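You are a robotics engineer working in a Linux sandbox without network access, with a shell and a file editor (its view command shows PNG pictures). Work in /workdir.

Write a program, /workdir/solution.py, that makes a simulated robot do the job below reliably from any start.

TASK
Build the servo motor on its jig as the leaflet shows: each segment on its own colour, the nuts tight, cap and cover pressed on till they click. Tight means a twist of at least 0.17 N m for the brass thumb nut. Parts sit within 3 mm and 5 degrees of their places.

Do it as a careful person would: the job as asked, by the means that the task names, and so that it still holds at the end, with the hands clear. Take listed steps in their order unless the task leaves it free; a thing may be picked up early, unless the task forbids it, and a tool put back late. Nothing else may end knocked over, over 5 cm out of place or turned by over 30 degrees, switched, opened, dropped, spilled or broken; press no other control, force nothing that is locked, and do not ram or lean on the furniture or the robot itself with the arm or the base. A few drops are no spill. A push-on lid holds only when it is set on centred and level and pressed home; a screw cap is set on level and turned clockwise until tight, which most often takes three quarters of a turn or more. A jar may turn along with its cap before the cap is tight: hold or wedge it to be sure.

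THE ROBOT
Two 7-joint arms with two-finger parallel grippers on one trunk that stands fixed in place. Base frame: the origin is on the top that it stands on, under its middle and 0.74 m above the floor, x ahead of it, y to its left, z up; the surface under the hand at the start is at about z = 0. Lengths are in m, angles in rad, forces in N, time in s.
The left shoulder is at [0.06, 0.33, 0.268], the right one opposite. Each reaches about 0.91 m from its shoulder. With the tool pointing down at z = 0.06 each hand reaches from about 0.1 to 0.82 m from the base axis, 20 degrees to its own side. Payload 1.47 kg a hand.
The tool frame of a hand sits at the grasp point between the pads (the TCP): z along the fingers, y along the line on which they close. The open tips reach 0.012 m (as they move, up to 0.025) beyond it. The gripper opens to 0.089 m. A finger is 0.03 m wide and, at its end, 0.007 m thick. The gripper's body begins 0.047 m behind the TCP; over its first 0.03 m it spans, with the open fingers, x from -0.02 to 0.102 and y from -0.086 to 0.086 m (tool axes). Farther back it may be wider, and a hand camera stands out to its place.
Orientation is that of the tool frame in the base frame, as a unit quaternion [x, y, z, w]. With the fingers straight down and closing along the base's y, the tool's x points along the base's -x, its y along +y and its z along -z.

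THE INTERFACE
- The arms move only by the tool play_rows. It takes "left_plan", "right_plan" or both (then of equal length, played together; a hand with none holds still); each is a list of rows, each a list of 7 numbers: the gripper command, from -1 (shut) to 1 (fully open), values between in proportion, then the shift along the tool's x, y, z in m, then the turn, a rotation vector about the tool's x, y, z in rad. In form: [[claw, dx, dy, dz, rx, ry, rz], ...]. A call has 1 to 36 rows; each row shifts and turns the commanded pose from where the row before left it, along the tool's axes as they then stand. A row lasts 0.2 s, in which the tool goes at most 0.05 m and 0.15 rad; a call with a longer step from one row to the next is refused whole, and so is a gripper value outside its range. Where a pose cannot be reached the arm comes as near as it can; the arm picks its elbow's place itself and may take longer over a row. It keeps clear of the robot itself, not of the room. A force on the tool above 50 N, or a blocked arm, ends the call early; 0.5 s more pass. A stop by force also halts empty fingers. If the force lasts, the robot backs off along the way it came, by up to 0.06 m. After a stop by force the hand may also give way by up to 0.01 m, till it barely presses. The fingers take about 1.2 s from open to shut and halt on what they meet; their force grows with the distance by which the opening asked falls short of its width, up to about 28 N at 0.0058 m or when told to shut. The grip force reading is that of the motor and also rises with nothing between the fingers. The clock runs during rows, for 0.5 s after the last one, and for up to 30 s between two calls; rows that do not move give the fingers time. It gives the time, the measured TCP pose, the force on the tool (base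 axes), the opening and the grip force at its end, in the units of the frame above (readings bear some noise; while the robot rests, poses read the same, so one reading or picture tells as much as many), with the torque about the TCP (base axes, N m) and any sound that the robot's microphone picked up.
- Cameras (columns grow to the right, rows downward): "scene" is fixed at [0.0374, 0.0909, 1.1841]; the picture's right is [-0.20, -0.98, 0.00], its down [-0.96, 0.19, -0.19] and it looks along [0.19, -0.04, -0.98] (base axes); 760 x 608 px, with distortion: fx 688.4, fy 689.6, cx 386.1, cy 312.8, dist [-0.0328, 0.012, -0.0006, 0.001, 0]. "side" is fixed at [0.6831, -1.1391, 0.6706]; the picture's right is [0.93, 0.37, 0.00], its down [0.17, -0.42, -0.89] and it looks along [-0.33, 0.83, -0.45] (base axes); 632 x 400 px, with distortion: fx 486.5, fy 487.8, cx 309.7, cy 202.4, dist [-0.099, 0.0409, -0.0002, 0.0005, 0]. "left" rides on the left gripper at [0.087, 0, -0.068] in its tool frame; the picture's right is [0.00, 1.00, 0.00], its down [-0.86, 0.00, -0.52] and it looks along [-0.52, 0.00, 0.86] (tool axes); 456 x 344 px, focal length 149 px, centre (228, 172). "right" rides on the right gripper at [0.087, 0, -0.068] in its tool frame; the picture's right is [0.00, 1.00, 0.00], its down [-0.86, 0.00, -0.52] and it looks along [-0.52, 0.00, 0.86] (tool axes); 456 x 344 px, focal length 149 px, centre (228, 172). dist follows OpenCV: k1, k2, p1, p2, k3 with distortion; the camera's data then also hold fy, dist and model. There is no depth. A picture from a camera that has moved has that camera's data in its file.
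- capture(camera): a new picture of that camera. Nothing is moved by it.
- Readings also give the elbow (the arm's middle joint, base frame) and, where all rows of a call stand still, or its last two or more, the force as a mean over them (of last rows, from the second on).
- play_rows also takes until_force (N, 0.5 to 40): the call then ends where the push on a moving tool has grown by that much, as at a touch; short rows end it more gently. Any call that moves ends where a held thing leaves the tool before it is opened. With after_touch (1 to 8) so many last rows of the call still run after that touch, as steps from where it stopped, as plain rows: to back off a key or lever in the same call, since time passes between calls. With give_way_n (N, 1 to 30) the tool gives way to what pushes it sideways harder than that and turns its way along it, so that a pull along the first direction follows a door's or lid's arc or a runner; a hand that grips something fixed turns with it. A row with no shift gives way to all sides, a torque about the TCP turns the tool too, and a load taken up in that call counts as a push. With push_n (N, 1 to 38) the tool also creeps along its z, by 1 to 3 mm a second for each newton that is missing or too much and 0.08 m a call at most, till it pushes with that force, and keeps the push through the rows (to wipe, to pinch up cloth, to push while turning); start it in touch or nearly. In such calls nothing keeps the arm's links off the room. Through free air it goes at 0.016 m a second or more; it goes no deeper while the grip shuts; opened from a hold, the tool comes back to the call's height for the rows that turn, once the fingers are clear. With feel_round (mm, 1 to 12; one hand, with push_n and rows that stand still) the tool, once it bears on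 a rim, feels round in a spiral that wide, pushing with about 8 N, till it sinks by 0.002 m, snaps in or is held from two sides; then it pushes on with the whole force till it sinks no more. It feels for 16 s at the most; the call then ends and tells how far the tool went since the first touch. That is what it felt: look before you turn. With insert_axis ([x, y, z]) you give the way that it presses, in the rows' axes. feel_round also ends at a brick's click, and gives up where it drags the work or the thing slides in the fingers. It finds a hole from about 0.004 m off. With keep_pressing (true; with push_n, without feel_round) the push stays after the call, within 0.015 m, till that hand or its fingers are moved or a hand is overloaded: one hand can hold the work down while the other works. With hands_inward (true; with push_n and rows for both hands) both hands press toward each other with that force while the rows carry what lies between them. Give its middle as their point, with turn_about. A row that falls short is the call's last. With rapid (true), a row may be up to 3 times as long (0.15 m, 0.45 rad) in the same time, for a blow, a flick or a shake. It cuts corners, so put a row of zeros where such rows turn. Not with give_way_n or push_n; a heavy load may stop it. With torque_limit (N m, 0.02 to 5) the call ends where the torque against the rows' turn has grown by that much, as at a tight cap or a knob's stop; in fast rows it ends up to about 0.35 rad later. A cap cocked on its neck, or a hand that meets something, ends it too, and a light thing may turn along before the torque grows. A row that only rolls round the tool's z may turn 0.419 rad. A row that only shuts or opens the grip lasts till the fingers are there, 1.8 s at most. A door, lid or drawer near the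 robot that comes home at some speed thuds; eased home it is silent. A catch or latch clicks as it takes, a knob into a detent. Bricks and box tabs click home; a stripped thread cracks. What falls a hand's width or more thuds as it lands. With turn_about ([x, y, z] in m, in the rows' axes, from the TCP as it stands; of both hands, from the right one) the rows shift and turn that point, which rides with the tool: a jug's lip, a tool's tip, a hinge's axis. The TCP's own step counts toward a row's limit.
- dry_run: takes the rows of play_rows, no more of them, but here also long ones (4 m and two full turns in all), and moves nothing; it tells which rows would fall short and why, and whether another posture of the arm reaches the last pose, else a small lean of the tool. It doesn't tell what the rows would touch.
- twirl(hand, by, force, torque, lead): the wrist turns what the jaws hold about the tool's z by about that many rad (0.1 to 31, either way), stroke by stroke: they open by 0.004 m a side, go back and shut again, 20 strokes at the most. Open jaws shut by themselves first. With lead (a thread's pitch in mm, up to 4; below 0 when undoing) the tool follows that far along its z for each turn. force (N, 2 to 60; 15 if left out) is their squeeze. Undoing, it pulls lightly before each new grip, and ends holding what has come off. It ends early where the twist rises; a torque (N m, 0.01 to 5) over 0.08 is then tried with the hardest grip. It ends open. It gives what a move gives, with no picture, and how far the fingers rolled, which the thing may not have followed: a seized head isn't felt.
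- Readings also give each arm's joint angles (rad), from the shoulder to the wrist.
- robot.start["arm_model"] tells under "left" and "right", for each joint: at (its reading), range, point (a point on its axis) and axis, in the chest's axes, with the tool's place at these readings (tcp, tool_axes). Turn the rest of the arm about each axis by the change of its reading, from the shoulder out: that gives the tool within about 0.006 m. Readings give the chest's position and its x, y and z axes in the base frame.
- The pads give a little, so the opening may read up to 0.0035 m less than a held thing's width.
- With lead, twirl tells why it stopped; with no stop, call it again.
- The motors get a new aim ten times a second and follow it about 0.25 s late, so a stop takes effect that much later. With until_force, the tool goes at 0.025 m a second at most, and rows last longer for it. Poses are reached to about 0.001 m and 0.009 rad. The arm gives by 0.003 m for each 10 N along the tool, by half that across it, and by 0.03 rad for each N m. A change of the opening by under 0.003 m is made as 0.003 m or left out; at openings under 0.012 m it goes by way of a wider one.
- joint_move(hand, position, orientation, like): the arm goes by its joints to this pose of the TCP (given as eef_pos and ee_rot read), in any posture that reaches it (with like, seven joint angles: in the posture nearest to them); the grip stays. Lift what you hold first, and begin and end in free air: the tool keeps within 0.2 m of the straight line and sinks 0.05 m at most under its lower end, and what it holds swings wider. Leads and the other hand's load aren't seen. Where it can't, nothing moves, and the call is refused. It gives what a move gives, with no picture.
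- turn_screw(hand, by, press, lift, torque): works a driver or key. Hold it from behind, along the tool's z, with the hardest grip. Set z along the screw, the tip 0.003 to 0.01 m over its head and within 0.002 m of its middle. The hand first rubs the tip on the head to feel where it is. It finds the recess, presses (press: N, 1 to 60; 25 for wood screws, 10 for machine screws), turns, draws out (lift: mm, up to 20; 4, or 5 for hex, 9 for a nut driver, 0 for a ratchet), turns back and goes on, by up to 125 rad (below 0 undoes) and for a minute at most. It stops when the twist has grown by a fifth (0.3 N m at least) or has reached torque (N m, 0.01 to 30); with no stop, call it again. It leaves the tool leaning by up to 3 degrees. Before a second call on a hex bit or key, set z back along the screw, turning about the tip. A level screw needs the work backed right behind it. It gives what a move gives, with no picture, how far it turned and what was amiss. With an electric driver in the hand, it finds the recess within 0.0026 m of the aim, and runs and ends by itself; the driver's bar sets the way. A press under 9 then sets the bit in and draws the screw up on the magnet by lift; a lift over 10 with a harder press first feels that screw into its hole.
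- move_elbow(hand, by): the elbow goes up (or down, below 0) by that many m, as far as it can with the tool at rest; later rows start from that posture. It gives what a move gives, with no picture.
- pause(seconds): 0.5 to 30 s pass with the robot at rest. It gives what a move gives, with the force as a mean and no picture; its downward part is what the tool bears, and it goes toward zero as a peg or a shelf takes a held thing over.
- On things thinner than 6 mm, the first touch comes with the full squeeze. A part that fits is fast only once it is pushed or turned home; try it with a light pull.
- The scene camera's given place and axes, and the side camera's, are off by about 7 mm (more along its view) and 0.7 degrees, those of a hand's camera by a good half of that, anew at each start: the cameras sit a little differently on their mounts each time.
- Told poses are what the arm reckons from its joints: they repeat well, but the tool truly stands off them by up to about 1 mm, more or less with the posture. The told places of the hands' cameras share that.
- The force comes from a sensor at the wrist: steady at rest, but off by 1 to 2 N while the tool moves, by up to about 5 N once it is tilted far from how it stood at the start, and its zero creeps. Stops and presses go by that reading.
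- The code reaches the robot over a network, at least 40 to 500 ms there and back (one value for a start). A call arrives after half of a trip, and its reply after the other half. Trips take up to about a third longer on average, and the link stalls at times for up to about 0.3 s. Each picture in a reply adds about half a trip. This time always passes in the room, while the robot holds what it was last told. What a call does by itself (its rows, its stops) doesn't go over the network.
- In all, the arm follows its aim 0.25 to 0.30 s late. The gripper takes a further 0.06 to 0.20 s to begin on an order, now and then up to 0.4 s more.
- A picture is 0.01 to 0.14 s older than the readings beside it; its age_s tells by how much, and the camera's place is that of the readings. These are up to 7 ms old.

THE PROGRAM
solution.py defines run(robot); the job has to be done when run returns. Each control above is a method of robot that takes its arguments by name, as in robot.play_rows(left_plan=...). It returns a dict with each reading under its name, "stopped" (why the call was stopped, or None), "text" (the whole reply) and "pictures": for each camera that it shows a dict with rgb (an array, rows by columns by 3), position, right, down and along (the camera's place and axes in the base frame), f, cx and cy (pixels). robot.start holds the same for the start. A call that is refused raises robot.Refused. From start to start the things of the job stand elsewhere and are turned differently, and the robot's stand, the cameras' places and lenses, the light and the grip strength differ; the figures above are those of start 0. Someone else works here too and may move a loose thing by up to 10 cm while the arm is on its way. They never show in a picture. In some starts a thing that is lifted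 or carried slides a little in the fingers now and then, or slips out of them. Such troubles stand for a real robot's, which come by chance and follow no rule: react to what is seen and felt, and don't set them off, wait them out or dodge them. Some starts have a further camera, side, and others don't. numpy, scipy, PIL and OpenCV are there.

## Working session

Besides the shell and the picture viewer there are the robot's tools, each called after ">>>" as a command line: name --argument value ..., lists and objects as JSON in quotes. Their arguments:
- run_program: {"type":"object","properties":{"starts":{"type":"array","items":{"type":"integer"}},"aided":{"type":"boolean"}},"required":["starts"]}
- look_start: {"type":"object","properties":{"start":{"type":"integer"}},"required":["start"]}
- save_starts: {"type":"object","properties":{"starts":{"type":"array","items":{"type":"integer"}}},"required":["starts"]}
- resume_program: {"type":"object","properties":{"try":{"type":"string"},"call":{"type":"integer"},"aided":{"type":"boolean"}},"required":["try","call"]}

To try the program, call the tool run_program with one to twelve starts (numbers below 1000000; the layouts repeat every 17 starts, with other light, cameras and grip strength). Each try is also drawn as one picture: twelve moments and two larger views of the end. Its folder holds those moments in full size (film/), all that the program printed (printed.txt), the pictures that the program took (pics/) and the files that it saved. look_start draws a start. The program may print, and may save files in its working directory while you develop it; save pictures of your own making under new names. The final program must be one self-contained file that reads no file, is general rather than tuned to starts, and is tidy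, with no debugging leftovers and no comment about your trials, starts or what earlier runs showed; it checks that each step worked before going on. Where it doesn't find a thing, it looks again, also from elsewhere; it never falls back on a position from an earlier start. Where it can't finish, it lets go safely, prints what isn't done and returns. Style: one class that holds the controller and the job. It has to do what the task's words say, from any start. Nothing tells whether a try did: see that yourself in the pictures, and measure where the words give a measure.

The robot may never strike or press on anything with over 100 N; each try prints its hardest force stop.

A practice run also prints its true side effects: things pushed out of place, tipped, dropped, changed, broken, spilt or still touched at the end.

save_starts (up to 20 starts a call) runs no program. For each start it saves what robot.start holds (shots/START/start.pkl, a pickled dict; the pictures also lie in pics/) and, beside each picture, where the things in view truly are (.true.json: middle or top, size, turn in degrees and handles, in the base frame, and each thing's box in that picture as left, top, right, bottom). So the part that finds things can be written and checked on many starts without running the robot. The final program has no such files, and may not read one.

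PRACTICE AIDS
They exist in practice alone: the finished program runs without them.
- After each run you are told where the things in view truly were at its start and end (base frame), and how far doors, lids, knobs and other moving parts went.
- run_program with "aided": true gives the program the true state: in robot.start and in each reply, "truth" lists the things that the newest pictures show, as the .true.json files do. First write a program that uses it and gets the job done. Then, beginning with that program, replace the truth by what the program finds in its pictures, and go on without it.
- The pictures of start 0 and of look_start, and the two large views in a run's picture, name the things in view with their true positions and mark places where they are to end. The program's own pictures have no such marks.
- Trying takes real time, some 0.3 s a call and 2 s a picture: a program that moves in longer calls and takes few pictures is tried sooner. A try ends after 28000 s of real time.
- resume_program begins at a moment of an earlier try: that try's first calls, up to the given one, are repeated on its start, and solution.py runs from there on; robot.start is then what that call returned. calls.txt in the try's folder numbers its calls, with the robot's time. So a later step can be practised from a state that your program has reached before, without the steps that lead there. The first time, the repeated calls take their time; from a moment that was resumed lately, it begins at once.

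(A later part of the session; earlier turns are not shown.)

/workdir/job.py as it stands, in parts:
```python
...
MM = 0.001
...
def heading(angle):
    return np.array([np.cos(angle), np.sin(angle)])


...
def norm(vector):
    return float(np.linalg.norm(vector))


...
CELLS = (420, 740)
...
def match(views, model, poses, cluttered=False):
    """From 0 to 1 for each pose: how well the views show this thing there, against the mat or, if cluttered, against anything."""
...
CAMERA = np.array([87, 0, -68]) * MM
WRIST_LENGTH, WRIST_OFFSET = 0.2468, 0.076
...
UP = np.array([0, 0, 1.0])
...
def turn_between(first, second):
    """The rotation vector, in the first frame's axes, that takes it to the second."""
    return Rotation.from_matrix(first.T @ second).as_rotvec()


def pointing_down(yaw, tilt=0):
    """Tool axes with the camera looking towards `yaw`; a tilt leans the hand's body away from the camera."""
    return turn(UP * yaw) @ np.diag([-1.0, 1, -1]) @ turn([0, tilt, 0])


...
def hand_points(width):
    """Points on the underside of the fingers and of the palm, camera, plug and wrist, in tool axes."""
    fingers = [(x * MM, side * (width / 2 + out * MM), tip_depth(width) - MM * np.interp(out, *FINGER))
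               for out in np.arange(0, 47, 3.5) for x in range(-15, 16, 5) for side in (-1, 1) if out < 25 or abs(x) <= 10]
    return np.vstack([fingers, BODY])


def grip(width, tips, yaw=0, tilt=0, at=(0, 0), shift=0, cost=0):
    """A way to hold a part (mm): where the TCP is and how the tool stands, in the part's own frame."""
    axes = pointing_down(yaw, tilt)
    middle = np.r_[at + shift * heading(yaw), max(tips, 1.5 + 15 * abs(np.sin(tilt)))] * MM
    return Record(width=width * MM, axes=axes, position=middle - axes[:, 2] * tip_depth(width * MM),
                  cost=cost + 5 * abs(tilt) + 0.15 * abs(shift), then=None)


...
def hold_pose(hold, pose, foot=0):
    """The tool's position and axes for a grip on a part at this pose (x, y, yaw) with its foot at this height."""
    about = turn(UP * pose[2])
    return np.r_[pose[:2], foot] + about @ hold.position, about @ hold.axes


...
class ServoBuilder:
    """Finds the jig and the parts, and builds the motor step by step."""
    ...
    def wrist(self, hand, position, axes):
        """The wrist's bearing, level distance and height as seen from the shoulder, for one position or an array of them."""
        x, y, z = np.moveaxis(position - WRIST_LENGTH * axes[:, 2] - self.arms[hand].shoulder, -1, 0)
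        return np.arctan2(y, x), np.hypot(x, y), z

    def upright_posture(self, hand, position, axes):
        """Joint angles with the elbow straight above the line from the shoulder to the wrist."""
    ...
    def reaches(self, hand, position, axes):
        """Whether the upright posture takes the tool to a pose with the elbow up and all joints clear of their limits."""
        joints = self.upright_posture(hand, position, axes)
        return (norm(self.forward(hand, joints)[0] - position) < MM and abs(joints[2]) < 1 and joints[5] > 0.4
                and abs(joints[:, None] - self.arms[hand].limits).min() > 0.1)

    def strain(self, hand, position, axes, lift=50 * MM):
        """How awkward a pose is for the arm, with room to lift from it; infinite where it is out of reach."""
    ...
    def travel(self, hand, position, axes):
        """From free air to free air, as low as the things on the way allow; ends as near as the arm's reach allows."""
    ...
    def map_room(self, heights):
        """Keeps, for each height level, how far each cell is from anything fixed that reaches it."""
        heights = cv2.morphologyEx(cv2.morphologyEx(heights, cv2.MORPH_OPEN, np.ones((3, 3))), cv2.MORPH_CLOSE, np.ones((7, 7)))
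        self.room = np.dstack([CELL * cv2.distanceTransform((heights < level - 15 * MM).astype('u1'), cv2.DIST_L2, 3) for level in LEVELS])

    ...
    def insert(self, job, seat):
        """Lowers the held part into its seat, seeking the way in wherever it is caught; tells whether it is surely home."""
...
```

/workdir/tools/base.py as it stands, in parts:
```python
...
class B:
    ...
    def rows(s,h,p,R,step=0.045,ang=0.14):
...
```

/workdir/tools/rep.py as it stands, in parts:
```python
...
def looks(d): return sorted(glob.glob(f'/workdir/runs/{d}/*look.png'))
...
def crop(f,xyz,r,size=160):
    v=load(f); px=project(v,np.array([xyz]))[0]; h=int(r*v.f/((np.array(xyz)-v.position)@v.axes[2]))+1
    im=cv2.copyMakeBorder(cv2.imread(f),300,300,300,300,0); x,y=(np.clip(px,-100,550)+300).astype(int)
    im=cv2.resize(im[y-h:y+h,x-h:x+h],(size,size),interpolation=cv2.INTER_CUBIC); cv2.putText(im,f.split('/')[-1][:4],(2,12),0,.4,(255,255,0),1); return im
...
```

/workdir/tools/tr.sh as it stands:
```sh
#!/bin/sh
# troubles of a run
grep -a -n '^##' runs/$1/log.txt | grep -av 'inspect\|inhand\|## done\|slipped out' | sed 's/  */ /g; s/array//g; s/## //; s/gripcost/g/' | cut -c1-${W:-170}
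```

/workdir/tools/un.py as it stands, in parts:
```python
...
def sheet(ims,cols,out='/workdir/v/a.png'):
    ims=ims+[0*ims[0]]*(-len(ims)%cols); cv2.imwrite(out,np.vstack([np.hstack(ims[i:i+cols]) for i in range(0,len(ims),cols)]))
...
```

```bash
cd /workdir; sed -n '396,403p;411,447p' runs/056_start6021/log.txt | cut -c1-150 | grep -v capture
```

```text
328 t=755 play_ r [309.1  26.9  56.3] y=152 w=17.9 F=[-0.6, 0.2, -0.1]   [502] 
329 t=757 play_ r [308.9  26.4  63.4] y=152 w=17.9 F=[-0.6, 0.1, -1.2]   [503] 
330 t=758 play_ r [309.1  26.7  80.9] y=152 w=17.9 F=[-0.7, 0.0, -1.5]   [504] 
331 t=766 play_ r [ 315.2 -169.8  187.7] y=-60 w=17.9 F=[-0.8, 0.1, -1.4]   [511] 
332 t=768 play_ r [ 314.9 -169.6  187.7] y=-60 w=17.9 F=[-0.9, 0.2, -1.3]   [512] 
333 t=770 play_ r [ 314.8 -169.9  154.8] y=-60 w=17.9 F=[-0.7, 0.1, -1.4]   [513] 
334 t=773 play_ r [ 315.7 -169.3  116.6] y=-60 w=17.9 F=[-1.0, 0.0, -0.1] {'until_force': 6}  [515] row 12: TOUCH
339 t=781 play_ r [ 315.4 -169.   127.1] y=-60 w=17.9 F=[-0.7, -0.1, -1.5]   [521] 
340 t=783 play_ r [ 315.6 -169.4  208.4] y=-60 w=17.9 F=[-0.6, 0.1, -2.0]   [522] 
341 t=792 play_ r [289.   -2.6  85.3] y=-108 w=17.9 F=[-0.7, -0.1, -1.3]   [529] 
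342 t=794 play_ r [307.1  20.4  85.5] y=-120 w=17.9 F=[-0.9, -0.1, -1.3]   [530] 
343 t=795 play_ r [306.8  20.3  85.6] y=-120 w=17.9 F=[-0.8, -0.1, -1.3]   [531] 
344 t=797 play_ r [306.8  20.3  85.6] y=-120 w=17.9 F=[-0.8, -0.2, -1.2]   [532] 
345 t=799 play_ r [306.9  20.9  62.5] y=-120 w=17.9 F=[-0.7, 0.0, -1.2] {'until_force': 6}  [534] 
346 t=802 play_ r [307.2  21.1  55.9] y=-120 w=17.9 F=[-0.9, -0.2, -0.1] {'until_force': 3}  [535] row 7: TOUCH
347 t=803 play_ r [307.   20.2  55.8] y=-120 w=24.0 F=[-0.8, -0.2, -0.1]   [536] 
348 t=805 play_ r [307.2  20.   62.7] y=-120 w=24.0 F=[-0.8, -0.1, -0.1]   [537] 
349 t=807 play_ r [306.9  20.4  96.2] y=-120 w=24.0 F=[-0.8, -0.2, -0.3]   [537] 
## ==== STEP red segment call 349
## stock 0 [('red segment', 'L', [172.0, -226.0], 0, np.float64(0.31), 'LOST'), ('red segment', '', [309.0, 24.0], 0, np.float64(0.71), '')] 1
350 t=809 play_ r [307.7  20.6 114.2] y=-120 w=24.0 F=[-0.7, -0.1, -0.5]   [540] 
351 t=811 joint r [266.  -51.4 114.1] y=-120 w=24.0 F=[-0.6, -0.1, -0.3]  [0.9, -0.2, 0.0, 2.6, 0.0, 0.7, -0.1] [541] 
## fallen red segment call 352 upright [309.4  25.3 149.4] foot 0  true (array([309.,  25.,  26.]), 180, 150.0)
## take red segment right cost 2.2 gripcost 0.0 seat [ 312.9 -165.8  569.5]
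353 t=813 play_ r [266.2 -50.9 114. ] y=-120 w=28.2 F=[-0.6, 0.0, -0.3]   [542] 
354 t=815 joint r [307.2  22.5 114.7] y=-121 w=28.2 F=[-0.7, -0.3, -0.2]  [0.9, 0.0, 0.1, 2.4, -0.0, 0.7, -0.1] [543] 
355 t=817 play_ r [307.4  21.3  95.2] y=-121 w=28.2 F=[-0.7, -0.2, -0.2]   [544] 
356 t=821 play_ r [307.5  21.9  56. ] y=-121 w=28.2 F=[-0.7, -0.3, -0.3] {'until_force': 6}  [546] 
357 t=823 play_ r [307.6  21.9  56.3] y=-121 w=17.9 F=[-0.7, -0.3, -0.2]   [546] 
358 t=824 play_ r [307.1  21.5  63.2] y=-121 w=17.9 F=[-0.8, -0.4, -1.2]   [548] 
359 t=826 play_ r [307.   22.   80.2] y=-121 w=17.9 F=[-1.1, -0.2, -1.7]   [549] 
360 t=832 play_ r [ 315.3 -169.6  187.6] y=-61 w=17.9 F=[-0.9, 0.0, -1.2]   [554] 
361 t=834 play_ r [ 315.  -169.4  187.6] y=-60 w=17.9 F=[-1.0, -0.1, -1.3]   [554] 
362 t=835 play_ r [ 314.9 -168.4  154.5] y=-60 w=17.9 F=[-0.7, 0.0, -1.5]   [555] 
363 t=840 play_ r [ 315.3 -168.9   94.5] y=-61 w=17.9 F=[-0.9, -0.1, -1.3] {'until_force': 6}  [558] 
## over red segment inhand err [-0.2 -0.5 -0.3] tilt 179
365 t=844 play_ r [ 314.8 -168.8   84.3] y=-61 w=17.9 F=[-0.8, -0.3, 0.2] {'until_force': 2.5}  [561] row 12: TOUCH
366 t=846 play_ r [ 314.8 -168.8   84.2] y=-61 w=24.0 F=[-0.8, -0.1, -0.1]   [562] 
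## done red segment [ 0.1 -0.2] dz 0 tilt 180
368 t=848 play_ r [ 314.9 -169.    90.8] y=-61 w=24.0 F=[-0.9, -0.1, -0.3]   [564] 
369 t=850 play_ r [ 314.8 -168.5  164.2] y=-60 w=24.0 F=[-1.0, -0.2, -0.3]   [565] 
```

```bash
cd /workdir; W=150 sh tools/tr.sh 056_start6027 | grep -v "caught\|STEP.*segment\|take.*segment" | head -50
```

```text
73:jig {'right': ([ 340.9, -250.1, 360. ]), 'left': ([ 339.4, -250. , 360.2])} {'left': ([ 0.5, -2.5, -11.2, 1. , -0.8, -0.5]), 'right': ([-2.6, 1.1, 
74:==== STEP bearing call 72
79:take bearing left cost 0.2 g 0.0 seat [ 339.4 -250. 795.2]
106:felt bearing 0.1
223:TEST DROP
225:SLIP yellow segment after 14s foot 21 d_jig 131
227:-> [-4.1 -1. 26. ] tilt 0
246:stock 5 [('yellow segment', '', [360.0, -122.0], 0, np.float64(0.83), '')] 4
250:fallen yellow segment call 212 upright [ 360.5 -122.3 268.9] foot 0 true (([ 360., -122., 26.]), 0, -91.0)
372:==== STEP ring call 312
377:take ring left cost 1.3 g 1.0 seat [ 339.4 -250. 600.2]
400:==== STEP rotor call 334
408:take rotor right cost 0.0 g 0.0 seat [ 340.9 -250.1 555. ]
421:TEST DROP
435:the rotor does not go into its place
448:==== STEP rotor call 374
452:fallen rotor call 377 upright [183.1 45.7 0. ] foot 0 true (([183., 45., 70.]), 0, -64.0)
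453:take rotor right cost 0.0 g 0.0 seat [ 340.9 -250.1 555. ]
474:==== STEP housing call 395
480:take housing right cost 0.4 g 0.0 seat [ 340.9 -250.1 550. ]
562:the housing does not go into its place
574:==== STEP housing call 472
578:fallen housing call 475 upright [ 183. -586.3 0. ] foot 0 true (([ 183., -586., 34.]), 0, 130.0)
579:take housing right cost 0.0 g 0.0 seat [ 340.9 -250.1 550. ]
660:the housing does not go into its place
672:==== STEP housing call 548
676:fallen housing call 551 upright [ 182.4 -586.1 0. ] foot 0 true (([ 182., -585., 34.]), 0, 129.0)
677:take housing right cost 0.0 g 0.0 seat [ 340.9 -250.1 550. ]
758:the housing does not go into its place
770:==== STEP housing call 624
774:fallen housing call 627 upright [ 182.4 -586.1 0. ] foot 0 true (([ 182., -586., 34.]), 0, 129.0)
775:take housing right cost 0.0 g 0.0 seat [ 340.9 -250.1 550. ]
856:the housing does not go into its place
868:==== STEP housing call 700
872:fallen housing call 703 upright [ 182.4 -585.9 0. ] foot 0 true (([ 182., -585., 34.]), 0, 129.0)
873:take housing right cost 0.0 g 0.0 seat [ 340.9 -250.1 550. ]
954:the housing does not go into its place
966:==== STEP housing call 776
970:fallen housing call 779 upright [ 182.2 -586. 0. ] foot 0 true (([ 182., -585., 34.]), 0, 129.0)
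971:take housing right cost 0.0 g 0.0 seat [ 340.9 -250.1 550. ]
1052:the housing does not go into its place
1064:==== STEP housing call 852
1068:fallen housing call 855 upright [ 182.1 -586.1 0. ] foot 0 true (([ 182., -585., 34.]), 0, 129.0)
1069:take housing right cost 0.0 g 0.0 seat [ 340.9 -250.1 550. ]
1150:the housing does not go into its place
1162:==== STEP housing call 928
1166:fallen housing call 931 upright [ 182.4 -586.4 0. ] foot 0 true (([ 182., -586., 34.]), 0, 128.0)
1167:take housing right cost 0.0 g 0.0 seat [ 340.9 -250.1 550. ]
1248:the housing does not go into its place
1260:==== STEP housing call 1004
```

```bash
cd /workdir; sed -n '412,447p' runs/056_start6027/log.txt | cut -c1-170 | grep -v capture; sed -n '456,473p' runs/056_start6027/log.txt | cut -c1-150 | grep -v capture| tail -8; grep -a caught runs/056_start6027/log.txt | grep housing | head -20 | awk '{printf "%s ", $4}'
```

```text
344 t=659 play_ r [ 355.5 -403.8  102.7] y=165 w=21.2 F=[0.5, 0.3, -0.2] {'until_force': 6}  [453] 
345 t=660 play_ r [ 355.4 -404.   102.8] y=165 w=12.0 F=[0.7, 0.1, -0.1]   [454] 
## grasp rotor inhand err [-0.8  0.1 -0.5] tilt 0
347 t=662 play_ r [ 355.3 -404.1  108.9] y=165 w=12.0 F=[0.4, 0.4, -4.5]   [456] 
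348 t=664 play_ r [ 355.5 -404.2  151.2] y=165 w=12.0 F=[0.9, 0.4, -4.5]   [457] 
349 t=667 play_ r [ 359.2 -293.   201.6] y=-165 w=12.0 F=[0.6, 0.1, -4.1]   [460] 
350 t=668 play_ r [ 359.5 -293.2  202.3] y=-165 w=22.4 F=[0.6, -0.2, -0.4]   [461] 
351 t=670 pause r [ 359.3 -293.3  202. ] y=-165 w=22.4 F=[0.5, -0.3, -0.7]   [463] 
## TEST DROP
352 t=672 play_ r [ 359.3 -293.3  202. ] y=-165 w=8.0 F=[0.4, -0.4, -0.5]   [464] 
353 t=674 play_ r [ 359.9 -293.7  208.4] y=-165 w=8.0 F=[0.4, 0.1, -4.4]   [466] 
354 t=676 play_ r [ 343.  -252.6  205.9] y=-165 w=15.6 F=[3.6, -8.4, 1.6]   [469] 
355 t=677 play_ r [ 342.9 -252.5  206. ] y=-165 w=16.0 F=[3.9, -8.1, 1.9]   [470] 
356 t=678 play_ r [ 343.  -252.5  205.9] y=-165 w=16.0 F=[4.0, -8.2, 1.8]   [472] 
357 t=679 play_ r [ 342.9 -252.5  205.9] y=-165 w=16.0 F=[3.9, -8.0, 1.6]   [473] 
358 t=680 joint r [ 341.9 -252.7  206.4] y=-165 w=15.6 F=[3.5, -8.8, -2.7]  [0.3, -0.6, 0.0, 2.6, -0.0, 1.1, 0.0] [475] 
359 t=681 play_ r [ 342.7 -252.3  206.2] y=-165 w=15.6 F=[2.5, -8.4, 2.5]   [476] 
360 t=682 play_ r [ 344.  -251.8  205.6] y=-166 w=16.0 F=[0.9, -7.6, 13.2]   [478] 
361 t=684 play_ r [ 346.4 -253.7  207.5] y=-166 w=13.2 F=[2.9, -7.3, -0.1] {'until_force': 6}  [480] row 1: TOUCH
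## over rotor inhand err [ 4.7  7.8 23.8] tilt 14
## caught rotor 104.7
## the rotor does not go into its place
363 t=686 play_ r [ 345.3 -254.5  212. ] y=-166 w=10.4 F=[3.3, -7.5, -4.6]   [483] 
364 t=687 play_ r [ 344.9 -254.3  220.9] y=-166 w=10.0 F=[2.2, -7.7, -4.5]   [485] 
365 t=696 play_ r [195.5  45.4 130.2] y=-106 w=8.4 F=[5.3, -2.9, 16.2]   [493] 
366 t=697 play_ r [195.4  45.4 130.2] y=-106 w=8.4 F=[5.1, -2.6, 16.1]   [494] 
367 t=698 play_ r [195.4  45.5 130.2] y=-106 w=8.4 F=[5.2, -2.8, 16.2]   [496] 
368 t=699 play_ r [195.4  45.5 130.2] y=-106 w=8.4 F=[5.1, -2.7, 16.0]   [497] 
369 t=701 joint r [182.5  44.7 131.4] y=-105 w=8.0 F=[-0.1, 0.1, -4.3]  [1.2, -0.1, 0.0, 2.5, 0.0, 0.8, -0.1] [498] 
370 t=702 play_ r [182.7  44.6 131.7] y=-105 w=8.0 F=[0.8, 0.1, -4.1]   [499] 
371 t=703 play_ r [183.1  45.2 129.9] y=-105 w=8.0 F=[0.4, -0.6, -2.5] {'until_force': 6}  [499] row 3: TOUCH
372 t=704 play_ r [182.9  44.7 130. ] y=-105 w=18.4 F=[0.4, 0.1, -0.2]   [500] 
373 t=706 play_ r [182.7  44.6 136.6] y=-105 w=18.4 F=[0.6, -0.1, -0.5]   [501] 
374 t=708 play_ r [183.3  44.3 185.8] y=-105 w=18.4 F=[0.6, 0.3, -0.8]   [502] 
388 t=738 play_ r [ 340.8 -250.1  192.7] y=-165 w=12.0 F=[0.4, 0.1, -4.2] {'until_force': 6}  [520] 
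## over rotor inhand err [ 0.1 -0.1 -0.3] tilt 1
390 t=747 play_ r [ 340.6 -250.2  149.8] y=-165 w=12.0 F=[0.7, -0.2, -4.0] {'until_force': 2.5}  [526] 
391 t=751 play_ r [ 341.  -250.2  132.3] y=-165 w=12.0 F=[0.7, -0.2, -3.1] {'until_force': 2.5}  [529] row 17: TOUCH
392 t=753 play_ r [ 341.  -250.1  132.2] y=-165 w=18.4 F=[0.4, 0.0, -0.4]   [530] 
## done rotor [-0.9  0.1] dz 0 tilt 0
394 t=755 play_ r [ 341.  -250.1  139.7] y=-165 w=18.4 F=[0.4, -0.1, -0.3]   [531] 
395 t=757 play_ r [ 340.6 -249.6  212.9] y=-165 w=18.4 F=[0.6, -0.1, -0.6]   [532] 
80.4 80.1 80.9 80.6 80.6 80.5 80.4 80.3 80.4 80.0 80.5 80.5 80.6 80.2 80.6 80.7 80.4 80.5 80.4 80.6 
```

```bash
cd /workdir; python3 - <<'E'
import glob,re
n=0;S=[]
for f in sorted(glob.glob('runs/04[78]*/log.txt')+glob.glob('runs/05[156]*/log.txt')):
    t=open(f,errors='ignore').read().split('\n'); c=0
    for i,l in enumerate(t):
        m=re.match(r'## SLIP (.*) after (\d+)s foot (-?\d+) d_jig (\d+)',l)
        if m and not any('TEST DROP' in x for x in t[i-3:i]): S.append((m[1],int(m[2]),int(m[3]),int(m[4]))); c+=1
    print(f[5:8]+f[14:18],c,end='; '); n+=1
print(); print(n,len(S)); print([s for s in S if s[3]<130 and s[2]>30])
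E
W=170 sh tools/tr.sh 056_start6028 | grep -a -A22 "SLIP spacer" | head -40
```

```text
0472006 0; 0472007 0; 0472008 0; 0472009 5; 0472011 0; 0472012 2; 0472015 3; 0472016 0; 0472017 0; 0472018 1; 0482019 3; 0482020 0; 0482021 3; 0482023 3; 0482025 0; 0482026 0; 0483001 0; 0483010 2; 0512040 4; 0512041 0; 0512042 0; 0512045 2; 0512047 3; 0512048 0; 0512050 1; 0512056 1; 0556001 3; 0556006 0; 0556007 2; 0556009 0; 0556012 0; 0556014 6; 0556015 2; 0556016 0; 0566019 2; 0566020 5; 0566021 5; 0566022 1; 0566025 0; 0566027 0; 0566028 1; 0566034 0; 
42 60
[('rotor', 9, 96, 98), ('yellow segment', 14, 53, 32), ('bearing', 8, 131, 111), ('nut', 13, 96, 119), ('bearing', 16, 38, 0), ('green segment', 5, 80, 103), ('yellow segment', 63, 125, 99), ('green segment', 5, 73, 103), ('ring', 11, 131, 48), ('yellow segment', 12, 130, 56), ('bearing', 18, 61, 32), ('rotor', 8, 98, 84), ('bearing', 13, 103, 7), ('nut', 15, 131, 78), ('cap', 10, 167, 108), ('red segment', 15, 85, 127), ('bearing', 15, 182, 67), ('nut', 6, 48, 126), ('seal', 9, 102, 120), ('housing', 14, 164, 114)]
```

```bash
cd /workdir; W=170 sh tools/tr.sh 056_start6019 | grep -a -A26 "SLIP nut" | head -44
```

```text
789:SLIP nut after 10s foot 131 d_jig 74
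791:-> [ 36.8 -44.2 7. ] tilt 0
793:==== STEP nut call 644
811:stock 5 [('nut', '', [434.0, 57.0], 0, np.float64(0.76), ''), ('nut', '', [190.0, 195.0], 0, np.float64(0.65), ''), ('nut', '', [449.0, 18.0], 0, np.float64(0.85), ''
815:fallen nut call 664 inverted [450.2 17.4 0. ] foot 0 true None
816:take nut left cost 6.2 g 0.0 seat [ 330. -144. 120.]
840:fallen nut call 687 inverted [ 329.5 -144.5 0. ] foot 0 true None
841:take nut right cost 0.3 g 4.8 seat [ 329.5 -144.5 300. ]
849:tip nut right 0.3 [-0.255, 0.363, 0.318, 2.466, 0.859, 1.056, -2.745]
866:fallen nut call 709 lying [ 329. -143.4 301.7] foot 0 true None
867:take nut right cost 0.3 g 4.8 seat [ 329. -143.4 301.7]
875:tip nut right 0.3 [-0.187, 0.363, 0.26, 2.45, 0.85, 1.079, -2.749]
891:fallen nut call 730 upright [ 329.2 -141.8 0. ] foot 0 true None
892:take nut right cost 0.1 g 0.0 seat [393.5 150.4 180.1]
916:felt nut -0.3
920:==== STEP nut call 756
928:take nut left cost 1.0 g 1.0 seat [312.2 197. 139.9]
959:felt nut -0.4
963:==== STEP nut call 796
969:take nut left cost 1.6 g 0.6 seat [312.1 103.5 439.9]
981:TEST DROP
983:SLIP nut after 14s foot 124 d_jig 116
985:-> [ 84. -41.4 26. ] tilt 180
987:==== STEP nut call 812
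1002:stock 5 [('nut', '', [318.0, 32.0], 124, np.float64(0.76), 'LOST')] 2
1058:stock 21 [('nut', '', [339.0, 94.0], 12, np.float64(0.09), '')] 4
1062:fallen nut call 884 lying [340.3 97.7 92. ] foot 12 true None
1063:drag nut left 50.2
1064:from [340.3 97.7] to [340.3 37.7]
1086:stock 5 [('nut', 'L', [340.0, 38.0], 12, np.float64(0.09), 'LOST')] 2
1144:stock 21 [('nut', '', [337.0, 95.0], 12, np.float64(0.09), '')] 5
1152:fallen nut call 969 lying [338.6 98.2 269.4] foot 12 true None
1160:fallen nut call 976 lying [338.3 99.9 270.9] foot 12 true None
1161:drag nut left 67.1
1162:from [338.3 99.9] to [338.3 39.9]
1182:stock 5 [('nut', 'L', [338.0, 40.0], 12, np.float64(0.09), 'LOST')] 3
1238:stock 21 [('nut', '', [340.0, 207.0], 12, np.float64(0.07), '')] 3
1242:fallen nut call 1053 lying [340. 201.7 271.5] foot 12 true None
1243:no hand can take the nut
1244:==== STEP nut call 1053
1260:stock 5 [('nut', 'L', [340.0, 202.0], 12, np.float64(0.07), 'LOST')] 2
1317:stock 21 [('nut', 'L', [587.0, -525.0], 0, np.float64(0.08), '')] 3
1324:fallen nut call 1130 lying [ 585.3 -525. 41. ] foot 0 true None
1325:take nut right cost 15.8 g 0.0 seat [ 330. -144. 135.]
```

```bash
cd /workdir; W=170 sh tools/tr.sh 056_start6028 | grep -a -m1 -A14 "STEP spacer" | head -20; grep -a -n "stock" runs/056_start6028/log.txt | tail -3 | cut -c1-200; ls runs/056_start6019/*.png | awk -F/ '$3>"0812" && $3<"0830"'
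```

```text
1601:==== STEP spacer call 1358
1607:the spacer is no longer where it was seen
1608:==== STEP spacer call 1362
1617:stock 3 [('spacer', 'L', [104.0, -404.0], 0, np.float64(0.49), '')] 2
1621:fallen spacer call 1373 upright [ 99.9 -405.2 0. ] foot 0 true (([ 99., -405., 5.]), 0, -123.0)
1622:take spacer right cost 11.6 g 2.5 seat [ 183. -585. 120.]
1629:the fingers did not close on the spacer
1632:==== STEP spacer call 1381
1636:fallen spacer call 1384 upright [ 95.7 -392.6 0. ] foot 0 true (([ 99., -405., 5.]), 0, -123.0)
1637:no hand can take the spacer
1638:==== STEP spacer call 1384
1639:stock 0 [('spacer', '', [96.0, -393.0], 0, np.float64(0.49), 'LOST')] 0
1696:stock 21 [('spacer', 'L', [12.0, -408.0], 0, np.float64(0.61), '')] 5
1701:fallen spacer call 1444 lying [ 12. -407.5 96. ] foot 0 LOST true (([ 99., -405., 5.]), 0, -123.0)
1702:the spacer is no longer where it was seen
2075:## stock 0 [('spacer', 'L', [149.0, 266.0], 0, np.float64(0.41), 'LOST')] 0
2130:## stock 21 [('spacer', 'L', [14.0, 422.0], 0, np.float64(0.42), '')] 4
2146:## stock 2 [('spacer', 'L', [130.0, 417.0], 0, np.float64(0.5), '')] 1
runs/056_start6019/0812_slip.png
runs/056_start6019/0815_look.png
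runs/056_start6019/0818_look.png
runs/056_start6019/0820_look.png
runs/056_start6019/0823_look.png
runs/056_start6019/0826_look.png
```

```bash
cd /workdir; cat tools/rep.py
```

```text
"""offline helpers on a dev run's saved pictures"""
import sys; sys.path[:0]=['/workdir','/workdir/tools']
from job import *
import job,glob,json,pickle,time,re
np.set_printoptions(precision=1,suppress=True,linewidth=200)
def meta(f): return json.load(open(f[:-3]+'json'))
def load(f,mount=None):
    j=meta(f); j['rgb']=cv2.imread(f)[:,:,::-1]; return make_view(j,np.array(j['mount']) if mount is None else mount[j['hand']])
def looks(d): return sorted(glob.glob(f'/workdir/runs/{d}/*look.png'))
def builder(d):
    """state after get_bearings, and the views it used"""
    fs=looks(d); n=int(d.split('start')[1])%17
    b=ServoBuilder(Record(start=pickle.load(open(f'/workdir/shots/{n}/start.pkl','rb')),Refused=KeyError))
    for f in fs:
        j=meta(f)
        if j['jig']: b.jig[j['hand']]=np.array(j['jig']); b.mounts[j['hand']]=np.array(j['mount'])
    first=next(int(m[1]) for m in map(re.compile(r'## ==== STEP.* call (\d+)').match,open(f'/workdir/runs/{d}/log.txt')) if m)
    b.map_room(np.load(f'/workdir/runs/{d}/heights.npy').astype('f4'))
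    return b,[load(f,b.mounts) for f in fs if int(f.split('/')[-1][:4])<=first]
def show(ps): return [(p.kind,'L'*(p.model is not SHAPES[p.kind]),(p.pose[:2]*1000).round().tolist(),round(p.foot*1000),round(p.score,2)) for p in ps]
def crop(f,xyz,r,size=160):
    v=load(f); px=project(v,np.array([xyz]))[0]; h=int(r*v.f/((np.array(xyz)-v.position)@v.axes[2]))+1
    im=cv2.copyMakeBorder(cv2.imread(f),300,300,300,300,0); x,y=(np.clip(px,-100,550)+300).astype(int)
    im=cv2.resize(im[y-h:y+h,x-h:x+h],(size,size),interpolation=cv2.INTER_CUBIC); cv2.putText(im,f.split('/')[-1][:4],(2,12),0,.4,(255,255,0),1); return im
def sheet(ims,cols,out='/workdir/v/a.png'):
    ims=ims+[0*ims[0]]*(-len(ims)%cols); cv2.imwrite(out,np.vstack([np.hstack(ims[i:i+cols]) for i in range(0,len(ims),cols)]))
```

```bash
cd /workdir; python3 - <<'E'
import sys; sys.path.insert(0,'tools'); from rep import *
A=[crop(f'runs/056_start6019/{n}_look.png',(.403,-.005,.026),.05,240) for n in ('0815','0820','0826')]
fs=[f for f in looks('056_start6028') if 1358<int(f.split('/')[-1][:4])<1386]; print([f[-13:-9] for f in fs])
B=[crop(f,(.099,-.405,.005),.06,240) for f in (fs[1],fs[-2],fs[-1])]
sheet(A+B,3)
E
sed -n 1602,1637p runs/056_start6028/log.txt | grep -v capture | cut -c1-140
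```

```text
['1362', '1365', '1368', '1370', '1373', '1384']
1359 t=2858 joint r [ 308.7 -342.3  217.2] y=-142 w=15.7 F=[-1.5, -0.2, 0.7]  [-0.1, -0.8, 0.0, 2.7, 0.0, 1.2, -0.7] [2437] 
1360 t=2861 joint r [ 211.5 -474.5  213.2] y=-72 w=15.7 F=[-1.2, -0.4, 0.5]  [-0.7, -1.0, -0.0, 2.8, -0.0, 1.3, -2.6] [2438] 
1361 t=2863 play_ r [ 211.  -474.3   65. ] y=-73 w=15.7 F=[-1.6, -0.6, 0.2]   [2439] 
## inspect spacer right shift [0. 0.] err [86. 13.]  0
## the spacer is no longer where it was seen
## ==== STEP spacer call 1362
1363 t=2866 play_ r [ 210.8 -473.   300.3] y=-73 w=15.7 F=[-1.0, -0.4, 0.5]   [2441] 
1364 t=2870 joint r [ 208.9 -403.1  300. ] y=154 w=15.7 F=[-1.4, -0.2, 0.5]  [-0.4, -1.1, -0.0, 2.6, -0.0, 1.7, 0.0] [2443] 
1366 t=2872 joint r [ 219.7 -373.4  300.1] y=108 w=15.7 F=[-1.5, -0.2, 0.4]  [-0.3, -1.1, 0.0, 2.6, 0.0, 1.7, 1.0] [2444] 
1367 t=2873 play_ r [ 220.2 -373.3  199.6] y=108 w=15.7 F=[-1.3, -0.3, 0.7]   [2445] 
1369 t=2877 joint r [ 191.9 -430.3  200.1] y=-161 w=15.7 F=[-1.5, -0.3, 0.4]  [-0.7, -1.2, 0.0, 2.9, 0.0, 1.4, -1.0] [2447] 
## stock 3 [('spacer', 'L', [104.0, -404.0], 0, np.float64(0.49), '')] 2
1371 t=2881 joint r [ 125.3 -452.8  200.1] y=114 w=15.7 F=[-2.4, 0.0, -0.6]  [-1.1, -0.8, -0.0, 2.7, 0.0, 1.6, 0.1] [2452] 
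1372 t=2883 play_ r [ 125.7 -453.    92.9] y=114 w=15.7 F=[-2.2, 0.0, -0.6]   [2453] 
## fallen spacer call 1373 upright [  99.9 -405.2    0. ] foot 0  true (array([  99., -405.,    5.]), 0, -123.0)
## take spacer right cost 11.6 gripcost 2.5 seat [ 183. -585.  120.]
1374 t=2885 play_ r [ 125.7 -453.1   93.1] y=114 w=27.6 F=[-2.4, -0.1, -0.7]   [2455] 
1375 t=2886 joint r [ 108.5 -418.8   93.5] y=120 w=27.6 F=[-2.3, 0.1, -1.1]  [-1.0, -0.7, -0.0, 3.0, -0.0, 1.3, 0.0] [2456] 
1376 t=2887 play_ r [ 108.3 -419.    91.4] y=120 w=27.6 F=[-2.3, 0.1, -0.7]   [2456]  right hand out of reach, approached as far as the arm 
1377 t=2893 play_ r [ 108.4 -418.9   90.1] y=120 w=27.6 F=[-2.2, 0.0, -1.0] {'until_force': 6}  [2459] 
1378 t=2894 play_ r [ 108.4 -418.9   90.1] y=120 w=0.0 F=[-2.2, 0.0, -0.7]   [2460] 
1379 t=2896 play_ r [ 108.4 -418.9   90. ] y=120 w=25.9 F=[-2.3, 0.0, -0.8]   [2460] 
## the fingers did not close on the spacer
1380 t=2897 play_ r [ 108.5 -419.    97.2] y=120 w=25.9 F=[-2.3, 0.1, -1.0]   [2461] 
1381 t=2898 play_ r [ 108.2 -418.3  122.4] y=120 w=25.9 F=[-2.2, 0.2, -0.9]   [2461] 
## ==== STEP spacer call 1381
1382 t=2900 joint r [ 127.5 -452.1  122.5] y=120 w=25.9 F=[-2.1, 0.1, -0.9]  [-1.0, -0.7, -0.0, 2.9, -0.0, 1.3, 0.0] [2464] 
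1383 t=2901 play_ r [ 126.7 -451.2   84.8] y=120 w=25.9 F=[-2.2, -0.1, -0.9]   [2464] 
## fallen spacer call 1384 upright [  95.7 -392.6    0. ] foot 0  true (array([  99., -405.,    5.]), 0, -123.0)
## no hand can take the spacer
```

View /workdir/v/a.png

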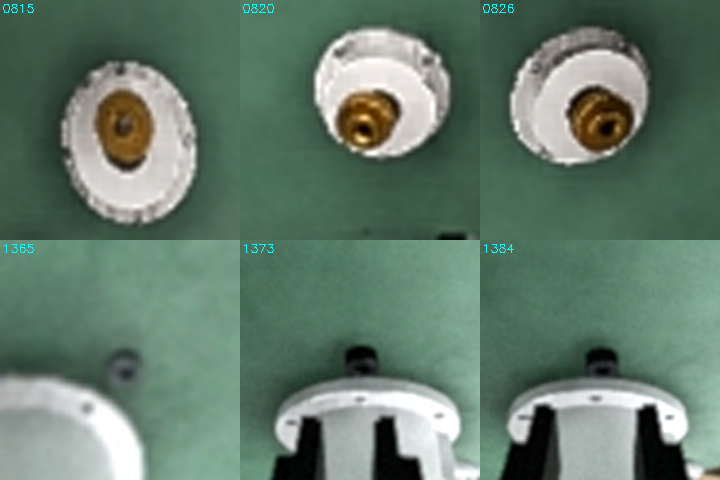

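```bash
cd /workdir; cat > solution.py <<'E'
import sys; sys.path[:0]=['/workdir','/workdir/tools']
from job import *
def run(robot):
    b=ServoBuilder(robot); b.map_room(np.zeros(CELLS,'f4')); h='right'; f=open('out.txt','w')
    print(b.arms[h].limits.round(2).tolist(),file=f)
    for bearing in (-1.08,0.5):
        ax=pointing_down(bearing+np.pi,-0.7); sh=b.arms[h].shoulder[:2]
        b.travel(h,np.r_[sh+.25*heading(bearing),.2],ax)
        for tilt in (-.35,-.5,-.7,-.9):
            for r in (120,105,95,85,78):
                g=grip(28,3,0,tilt,shift=10); P,R=hold_pose(g,np.r_[sh+r*MM*heading(bearing),bearing+np.pi])
                p,a=b.aims[h]; rows=[]
                for q in (P+UP*.05,P):
                    rows.append([-.4,*np.round(np.r_[(q-p)@a,turn_between(a,R)],4).tolist()]); p,a=q,R
                t=robot.dry_run(right_plan=rows)['text']
                j=b.upright_posture(h,P,R); _,out,up=b.wrist(h,P,R)
                print(bearing,tilt,r,'tcp',round(norm(P[:2]-sh)*1000),'span',round(np.hypot(out-WRIST_OFFSET,up)*1000),'near',round(np.hypot(out,up)*1000),b.reaches(h,P,R),j.round(1)[[1,3,5]],t.replace('\n',' ')[:170],file=f)
E
```

```text
(no output)
```

>>> run_program --starts '[6028]' --aided true

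```text
start 6028: the program ran to its end; ended at 13 s after 45 calls; force stops 0; side effects: none; picture: runs/057_start6028/film.png
truly, at the start (base frame, m): motor bearing middle [0.407, 0.021, 0.005], turned -63.0 degrees; motor bearing middle [0.083, -0.063, 0.005], turned -129.0 degrees; yellow stator segment middle [0.306, 0.001, 0.026], turned 96.0 degrees; green stator segment middle [0.191, -0.115, 0.026], turned 174.0 degrees; red stator segment middle [0.2, 0.095, 0.026], turned 165.0 degrees; yellow stator segment middle [0.232, 0.344, 0.026], turned -80.0 degrees; green stator segment middle [0.178, 0.207, 0.026], turned -4.0 degrees; red stator segment middle [0.26, 0.261, 0.026], turned 41.0 degrees; orange bus ring middle [0.294, 0.124, 0.005], turned 145.0 degrees; blue stator housing middle [0.106, -0.542, 0.034], turned -34.0 degrees; servo rotor middle [0.385, -0.13, 0.07], turned -141.0 degrees; front shield middle [0.422, -0.55, 0.014], turned 165.0 degrees; brown lip seal middle [0.139, -0.13, 0.005], turned 32.0 degrees; black shaft spacer middle [0.185, -0.393, 0.005], turned -119.0 degrees; toothed pulley middle [0.386, -0.431, 0.011], turned 89.0 degrees; brass thumb nut middle [0.14, -0.041, 0.007], turned -79.0 degrees
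truly, at the end (base frame, m): motor bearing middle [0.407, 0.021, 0.005], turned -63.0 degrees; motor bearing middle [0.083, -0.063, 0.005], turned -129.0 degrees; yellow stator segment middle [0.306, 0.001, 0.026], turned 96.0 degrees; green stator segment middle [0.191, -0.115, 0.026], turned 174.0 degrees; red stator segment middle [0.2, 0.095, 0.026], turned 165.0 degrees; yellow stator segment middle [0.232, 0.344, 0.026], turned -80.0 degrees; green stator segment middle [0.178, 0.207, 0.026], turned -4.0 degrees; red stator segment middle [0.26, 0.261, 0.026], turned 41.0 degrees; orange bus ring middle [0.294, 0.124, 0.005], turned 145.0 degrees; blue stator housing middle [0.106, -0.542, 0.034], turned -34.0 degrees; servo rotor middle [0.385, -0.13, 0.07], turned -141.0 degrees; front shield middle [0.422, -0.55, 0.014], turned 165.0 degrees; brown lip seal middle [0.139, -0.13, 0.005], turned 32.0 degrees; black shaft spacer middle [0.185, -0.393, 0.005], turned -119.0 degrees; toothed pulley middle [0.386, -0.431, 0.011], turned 89.0 degrees; brass thumb nut middle [0.14, -0.041, 0.007], turned -79.0 degrees
```

```bash
cd /workdir; cut -c1-230 runs/057_start6028/out.txt | head -22 | sed 's/right hand//g; s/would fall short/short/g'
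```

```text
[[-3.05, 3.05], [-2.02, 2.06], [-3.05, 3.05], [-0.05, 3.16], [-3.05, 3.05], [-1.66, 3.11], [-3.05, 3.05]]
-1.08 -0.35 120 tcp 118 span 127 near 203 False [-0.5  3.2  0.9] every row is in reach
-1.08 -0.35 105 tcp 103 span 112 near 188 False [-0.7  3.2  0.9] every row is in reach
-1.08 -0.35 95 tcp 93 span 102 near 178 False [-0.7  3.2  1. ]  short: row 2 (row 2: the arm would meet the robot's body; short by 0.04 m and 0.0 rad; no clear posture reaches the last pose from here; it does 
-1.08 -0.35 85 tcp 83 span 92 near 168 False [-0.9  3.2  1.1]  short: row 1, 2 (row 1: joint 4 at its end (1 is at the shoulder); short by 0.011 m and 0.017 rad; no clear posture reaches the last pose from her
-1.08 -0.35 78 tcp 76 span 85 near 161 False [-1.   3.2  1.2]  short: row 1, 2 (row 1: the arm would meet the robot's body; short by 0.017 m and 0.035 rad; no clear posture reaches the last pose from here)
-1.08 -0.5 120 tcp 122 span 166 near 241 True [-0.3  3.   0.9] every row is in reach
-1.08 -0.5 105 tcp 107 span 151 near 226 False [-0.4  3.1  0.9] every row is in reach
-1.08 -0.5 95 tcp 97 span 141 near 216 False [-0.4  3.1  1. ] every row is in reach
-1.08 -0.5 85 tcp 87 span 131 near 206 False [-0.5  3.1  1. ]  short: row 2 (row 2: the arm would meet the robot's body; short by 0.05 m and 0.0 rad; another posture of the arm reaches the last pose)
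-1.08 -0.5 78 tcp 80 span 124 near 199 False [-0.5  3.2  1. ]  short: row 1, 2 (row 1: the arm would meet the robot's body; short by 0.009 m and 0.017 rad; no clear posture reaches the last pose from here; it 
-1.08 -0.7 120 tcp 126 span 215 near 289 True [-0.1  2.8  1. ] every row is in reach
-1.08 -0.7 105 tcp 111 span 200 near 274 True [-0.1  2.9  1. ] every row is in reach
-1.08 -0.7 95 tcp 101 span 190 near 265 True [-0.1  2.9  1. ] every row is in reach
-1.08 -0.7 85 tcp 91 span 181 near 255 True [-0.2  3.   1. ] every row is in reach
-1.08 -0.7 78 tcp 84 span 174 near 248 True [-0.2  3.   1. ]  short: row 1, 2 (row 1: the arm would meet the robot's body; short by 0.005 m and 0.0 rad; no clear posture reaches the last pose from here; it doe
-1.08 -0.9 120 tcp 129 span 261 near 334 True [0.2 2.7 1.2] every row is in reach
-1.08 -0.9 105 tcp 114 span 247 near 320 True [0.1 2.7 1.2] every row is in reach
-1.08 -0.9 95 tcp 104 span 238 near 310 True [0.1 2.8 1.2] every row is in reach
-1.08 -0.9 85 tcp 94 span 229 near 300 True [0.1 2.8 1.1] every row is in reach
-1.08 -0.9 78 tcp 87 span 222 near 294 True [0.1 2.8 1.1] every row is in reach
0.5 -0.35 120 tcp 118 span 127 near 203 False [-0.5  3.2  0.9] every row is in reach
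```

```bash
cd /workdir; cat > solution.py <<'E'
import sys; sys.path[:0]=['/workdir','/workdir/tools']
from job import *
def run(robot):
    b=ServoBuilder(robot); b.map_room(np.zeros(CELLS,'f4')); h='right'; f=open('out.txt','w')
    bearing=-1.08; sh=b.arms[h].shoulder[:2]
    for away in (0.5,0.9):
        ax=pointing_down(bearing+away,0.7)
        b.travel(h,np.r_[sh+.25*heading(bearing),.2],ax)
        for tilt in (.7,.9,1.1):
            for r in (105,95,85,78):
                g=grip(28,3,0,tilt,shift=-10); P,R=hold_pose(g,np.r_[sh+r*MM*heading(bearing),bearing+away])
                p,a=b.aims[h]; rows=[]
                for q in (P+UP*.05,P):
                    rows.append([-.4,*np.round(np.r_[(q-p)@a,turn_between(a,R)],4).tolist()]); p,a=q,R
                t=robot.dry_run(right_plan=rows)['text']
                j=b.upright_posture(h,P,R); _,out,up=b.wrist(h,P,R); d=lambda v:round(norm((P+R@v)[:2]-sh)*1000)
                print(away,tilt,r,'tcp',d(0*UP),'beh',d(-.03*UP),'cam',d(CAMERA),'low',round((P+hand_points(.028)@R.T)[:,2].min()*1000),b.strain(h,P,R).round(1),b.reaches(h,P,R),j.round(1)[[3,5,6]],t.replace('\n',' ')[:100],file=f)
E
```

```text
(no output)
```

>>> resume_program --try "057_start6028" --call 1

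```text
start 6028: the program ran to its end; ended at 13 s after 27 calls; force stops 0; side effects: none; picture: runs/058_start6028/film.png
truly, at the start (base frame, m): motor bearing middle [0.407, 0.021, 0.005], turned -63.0 degrees; motor bearing middle [0.083, -0.063, 0.005], turned -129.0 degrees; yellow stator segment middle [0.306, 0.001, 0.026], turned 96.0 degrees; green stator segment middle [0.191, -0.115, 0.026], turned 174.0 degrees; red stator segment middle [0.2, 0.095, 0.026], turned 165.0 degrees; yellow stator segment middle [0.232, 0.344, 0.026], turned -80.0 degrees; green stator segment middle [0.178, 0.207, 0.026], turned -4.0 degrees; red stator segment middle [0.26, 0.261, 0.026], turned 41.0 degrees; orange bus ring middle [0.294, 0.124, 0.005], turned 145.0 degrees; blue stator housing middle [0.106, -0.542, 0.034], turned -34.0 degrees; servo rotor middle [0.385, -0.13, 0.07], turned -141.0 degrees; front shield middle [0.422, -0.55, 0.014], turned 165.0 degrees; brown lip seal middle [0.139, -0.13, 0.005], turned 32.0 degrees; black shaft spacer middle [0.185, -0.393, 0.005], turned -119.0 degrees; toothed pulley middle [0.386, -0.431, 0.011], turned 89.0 degrees; brass thumb nut middle [0.14, -0.041, 0.007], turned -79.0 degrees
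truly, at the end (base frame, m): motor bearing middle [0.407, 0.021, 0.005], turned -63.0 degrees; motor bearing middle [0.083, -0.063, 0.005], turned -129.0 degrees; yellow stator segment middle [0.306, 0.001, 0.026], turned 96.0 degrees; green stator segment middle [0.191, -0.115, 0.026], turned 174.0 degrees; red stator segment middle [0.2, 0.095, 0.026], turned 165.0 degrees; yellow stator segment middle [0.232, 0.344, 0.026], turned -80.0 degrees; green stator segment middle [0.178, 0.207, 0.026], turned -4.0 degrees; red stator segment middle [0.26, 0.261, 0.026], turned 41.0 degrees; orange bus ring middle [0.294, 0.124, 0.005], turned 145.0 degrees; blue stator housing middle [0.106, -0.542, 0.034], turned -34.0 degrees; servo rotor middle [0.385, -0.13, 0.07], turned -141.0 degrees; front shield middle [0.422, -0.55, 0.014], turned 165.0 degrees; brown lip seal middle [0.139, -0.13, 0.005], turned 32.0 degrees; black shaft spacer middle [0.185, -0.393, 0.005], turned -119.0 degrees; toothed pulley middle [0.386, -0.431, 0.011], turned 89.0 degrees; brass thumb nut middle [0.14, -0.041, 0.007], turned -79.0 degrees
```

```bash
cd /workdir; cut -c1-190 runs/058*/out.txt | sed 's/right hand//g; s/would fall short/short/g'
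```

```text
0.5 0.7 105 tcp 110 beh 128 cam 91 low 1 inf False [2.9 1.  3.1]  short: row 2 (row 2: the arm would meet the robot's body; short by 0.052 m and
0.5 0.7 95 tcp 100 beh 118 cam 81 low 1 inf False [3.  1.  3.1]  short: row 1, 2 (row 1: the arm would meet the robot's body; short by 0.015 m 
0.5 0.7 85 tcp 90 beh 108 cam 71 low 1 inf False [3.  1.  3.1]  short: row 1, 2 (row 1: the arm would meet the robot's body; short by 0.022 m 
0.5 0.7 78 tcp 83 beh 101 cam 64 low 1 inf False [3.  1.  3.1]  short: row 1, 2 (row 1: the arm would meet the robot's body; short by 0.027 m 
0.5 0.9 105 tcp 113 beh 135 cam 113 low 2 inf False [2.8 1.2 3.1] every row is in reach
0.5 0.9 95 tcp 103 beh 125 cam 103 low 2 inf False [2.8 1.1 3.1]  short: row 1, 2 (row 1: the arm would meet the robot's body; short by 0.01 m a
0.5 0.9 85 tcp 93 beh 115 cam 93 low 2 inf False [2.8 1.1 3.1]  short: row 1, 2 (row 1: the arm would meet the robot's body; short by 0.019 m 
0.5 0.9 78 tcp 86 beh 108 cam 86 low 2 inf False [2.8 1.1 3.1]  short: row 1, 2 (row 1: the arm would meet the robot's body; short by 0.024 m 
0.5 1.1 105 tcp 116 beh 140 cam 135 low 2 inf False [2.6 1.3 3.1] every row is in reach
0.5 1.1 95 tcp 106 beh 130 cam 125 low 2 inf False [2.6 1.3 3.1]  short: row 1, 2 (row 1: the arm would meet the robot's body; short by 0.006 m 
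0.5 1.1 85 tcp 96 beh 121 cam 115 low 2 inf False [2.7 1.3 3.1]  short: row 1, 2 (row 1: the arm would meet the robot's body; short by 0.016 m 
0.5 1.1 78 tcp 89 beh 114 cam 108 low 2 inf False [2.7 1.3 3.1]  short: row 1, 2 (row 1: the arm would meet the robot's body; short by 0.022 m 
0.9 0.7 105 tcp 109 beh 122 cam 95 low 1 inf False [3. 1. 3.]  short: row 1, 2 (row 1: the arm would meet the robot's body; short by 0.02 m a
0.9 0.7 95 tcp 99 beh 112 cam 86 low 1 inf False [3. 1. 3.]  short: row 1, 2 (row 1: the arm would meet the robot's body; short by 0.029 m 
0.9 0.7 85 tcp 89 beh 103 cam 76 low 1 inf False [3.  1.  3.1]  short: row 1, 2 (row 1: the arm would meet the robot's body; short by 0.04 m a
0.9 0.7 78 tcp 82 beh 96 cam 69 low 1 inf False [3.1 1.  3.1]  short: row 1, 2 (row 1: the arm would meet the robot's body; short by 0.049 m 
0.9 0.9 105 tcp 111 beh 128 cam 111 low 2 inf False [2.8 1.1 3. ]  short: row 1, 2 (row 1: the arm would meet the robot's body; short by 0.017 m 
0.9 0.9 95 tcp 101 beh 118 cam 101 low 2 inf False [2.8 1.1 3. ]  short: row 1, 2 (row 1: the arm would meet the robot's body; short by 0.026 m 
0.9 0.9 85 tcp 91 beh 109 cam 91 low 2 inf False [2.9 1.1 3.1]  short: row 1, 2 (row 1: the arm would meet the robot's body; short by 0.038 m 
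0.9 0.9 78 tcp 84 beh 102 cam 84 low 2 inf False [2.9 1.1 3.1]  short: row 1, 2 (row 1: the arm would meet the robot's body; short by 0.045 m 
0.9 1.1 105 tcp 113 beh 133 cam 128 low 2 inf False [2.7 1.2 3. ]  short: row 1, 2 (row 1: the arm would meet the robot's body; short by 0.014 m 
0.9 1.1 95 tcp 103 beh 123 cam 119 low 2 inf False [2.7 1.2 3. ]  short: row 1, 2 (row 1: the arm would meet the robot's body; short by 0.024 m 
0.9 1.1 85 tcp 93 beh 113 cam 109 low 2 inf False [2.7 1.2 3. ]  short: row 1, 2 (row 1: the arm would meet the robot's body; short by 0.034 m 
0.9 1.1 78 tcp 86 beh 107 cam 102 low 2 inf False [2.7 1.2 3. ]  short: row 1, 2 (row 1: the arm would meet the robot's body; short by 0.043 m 
```

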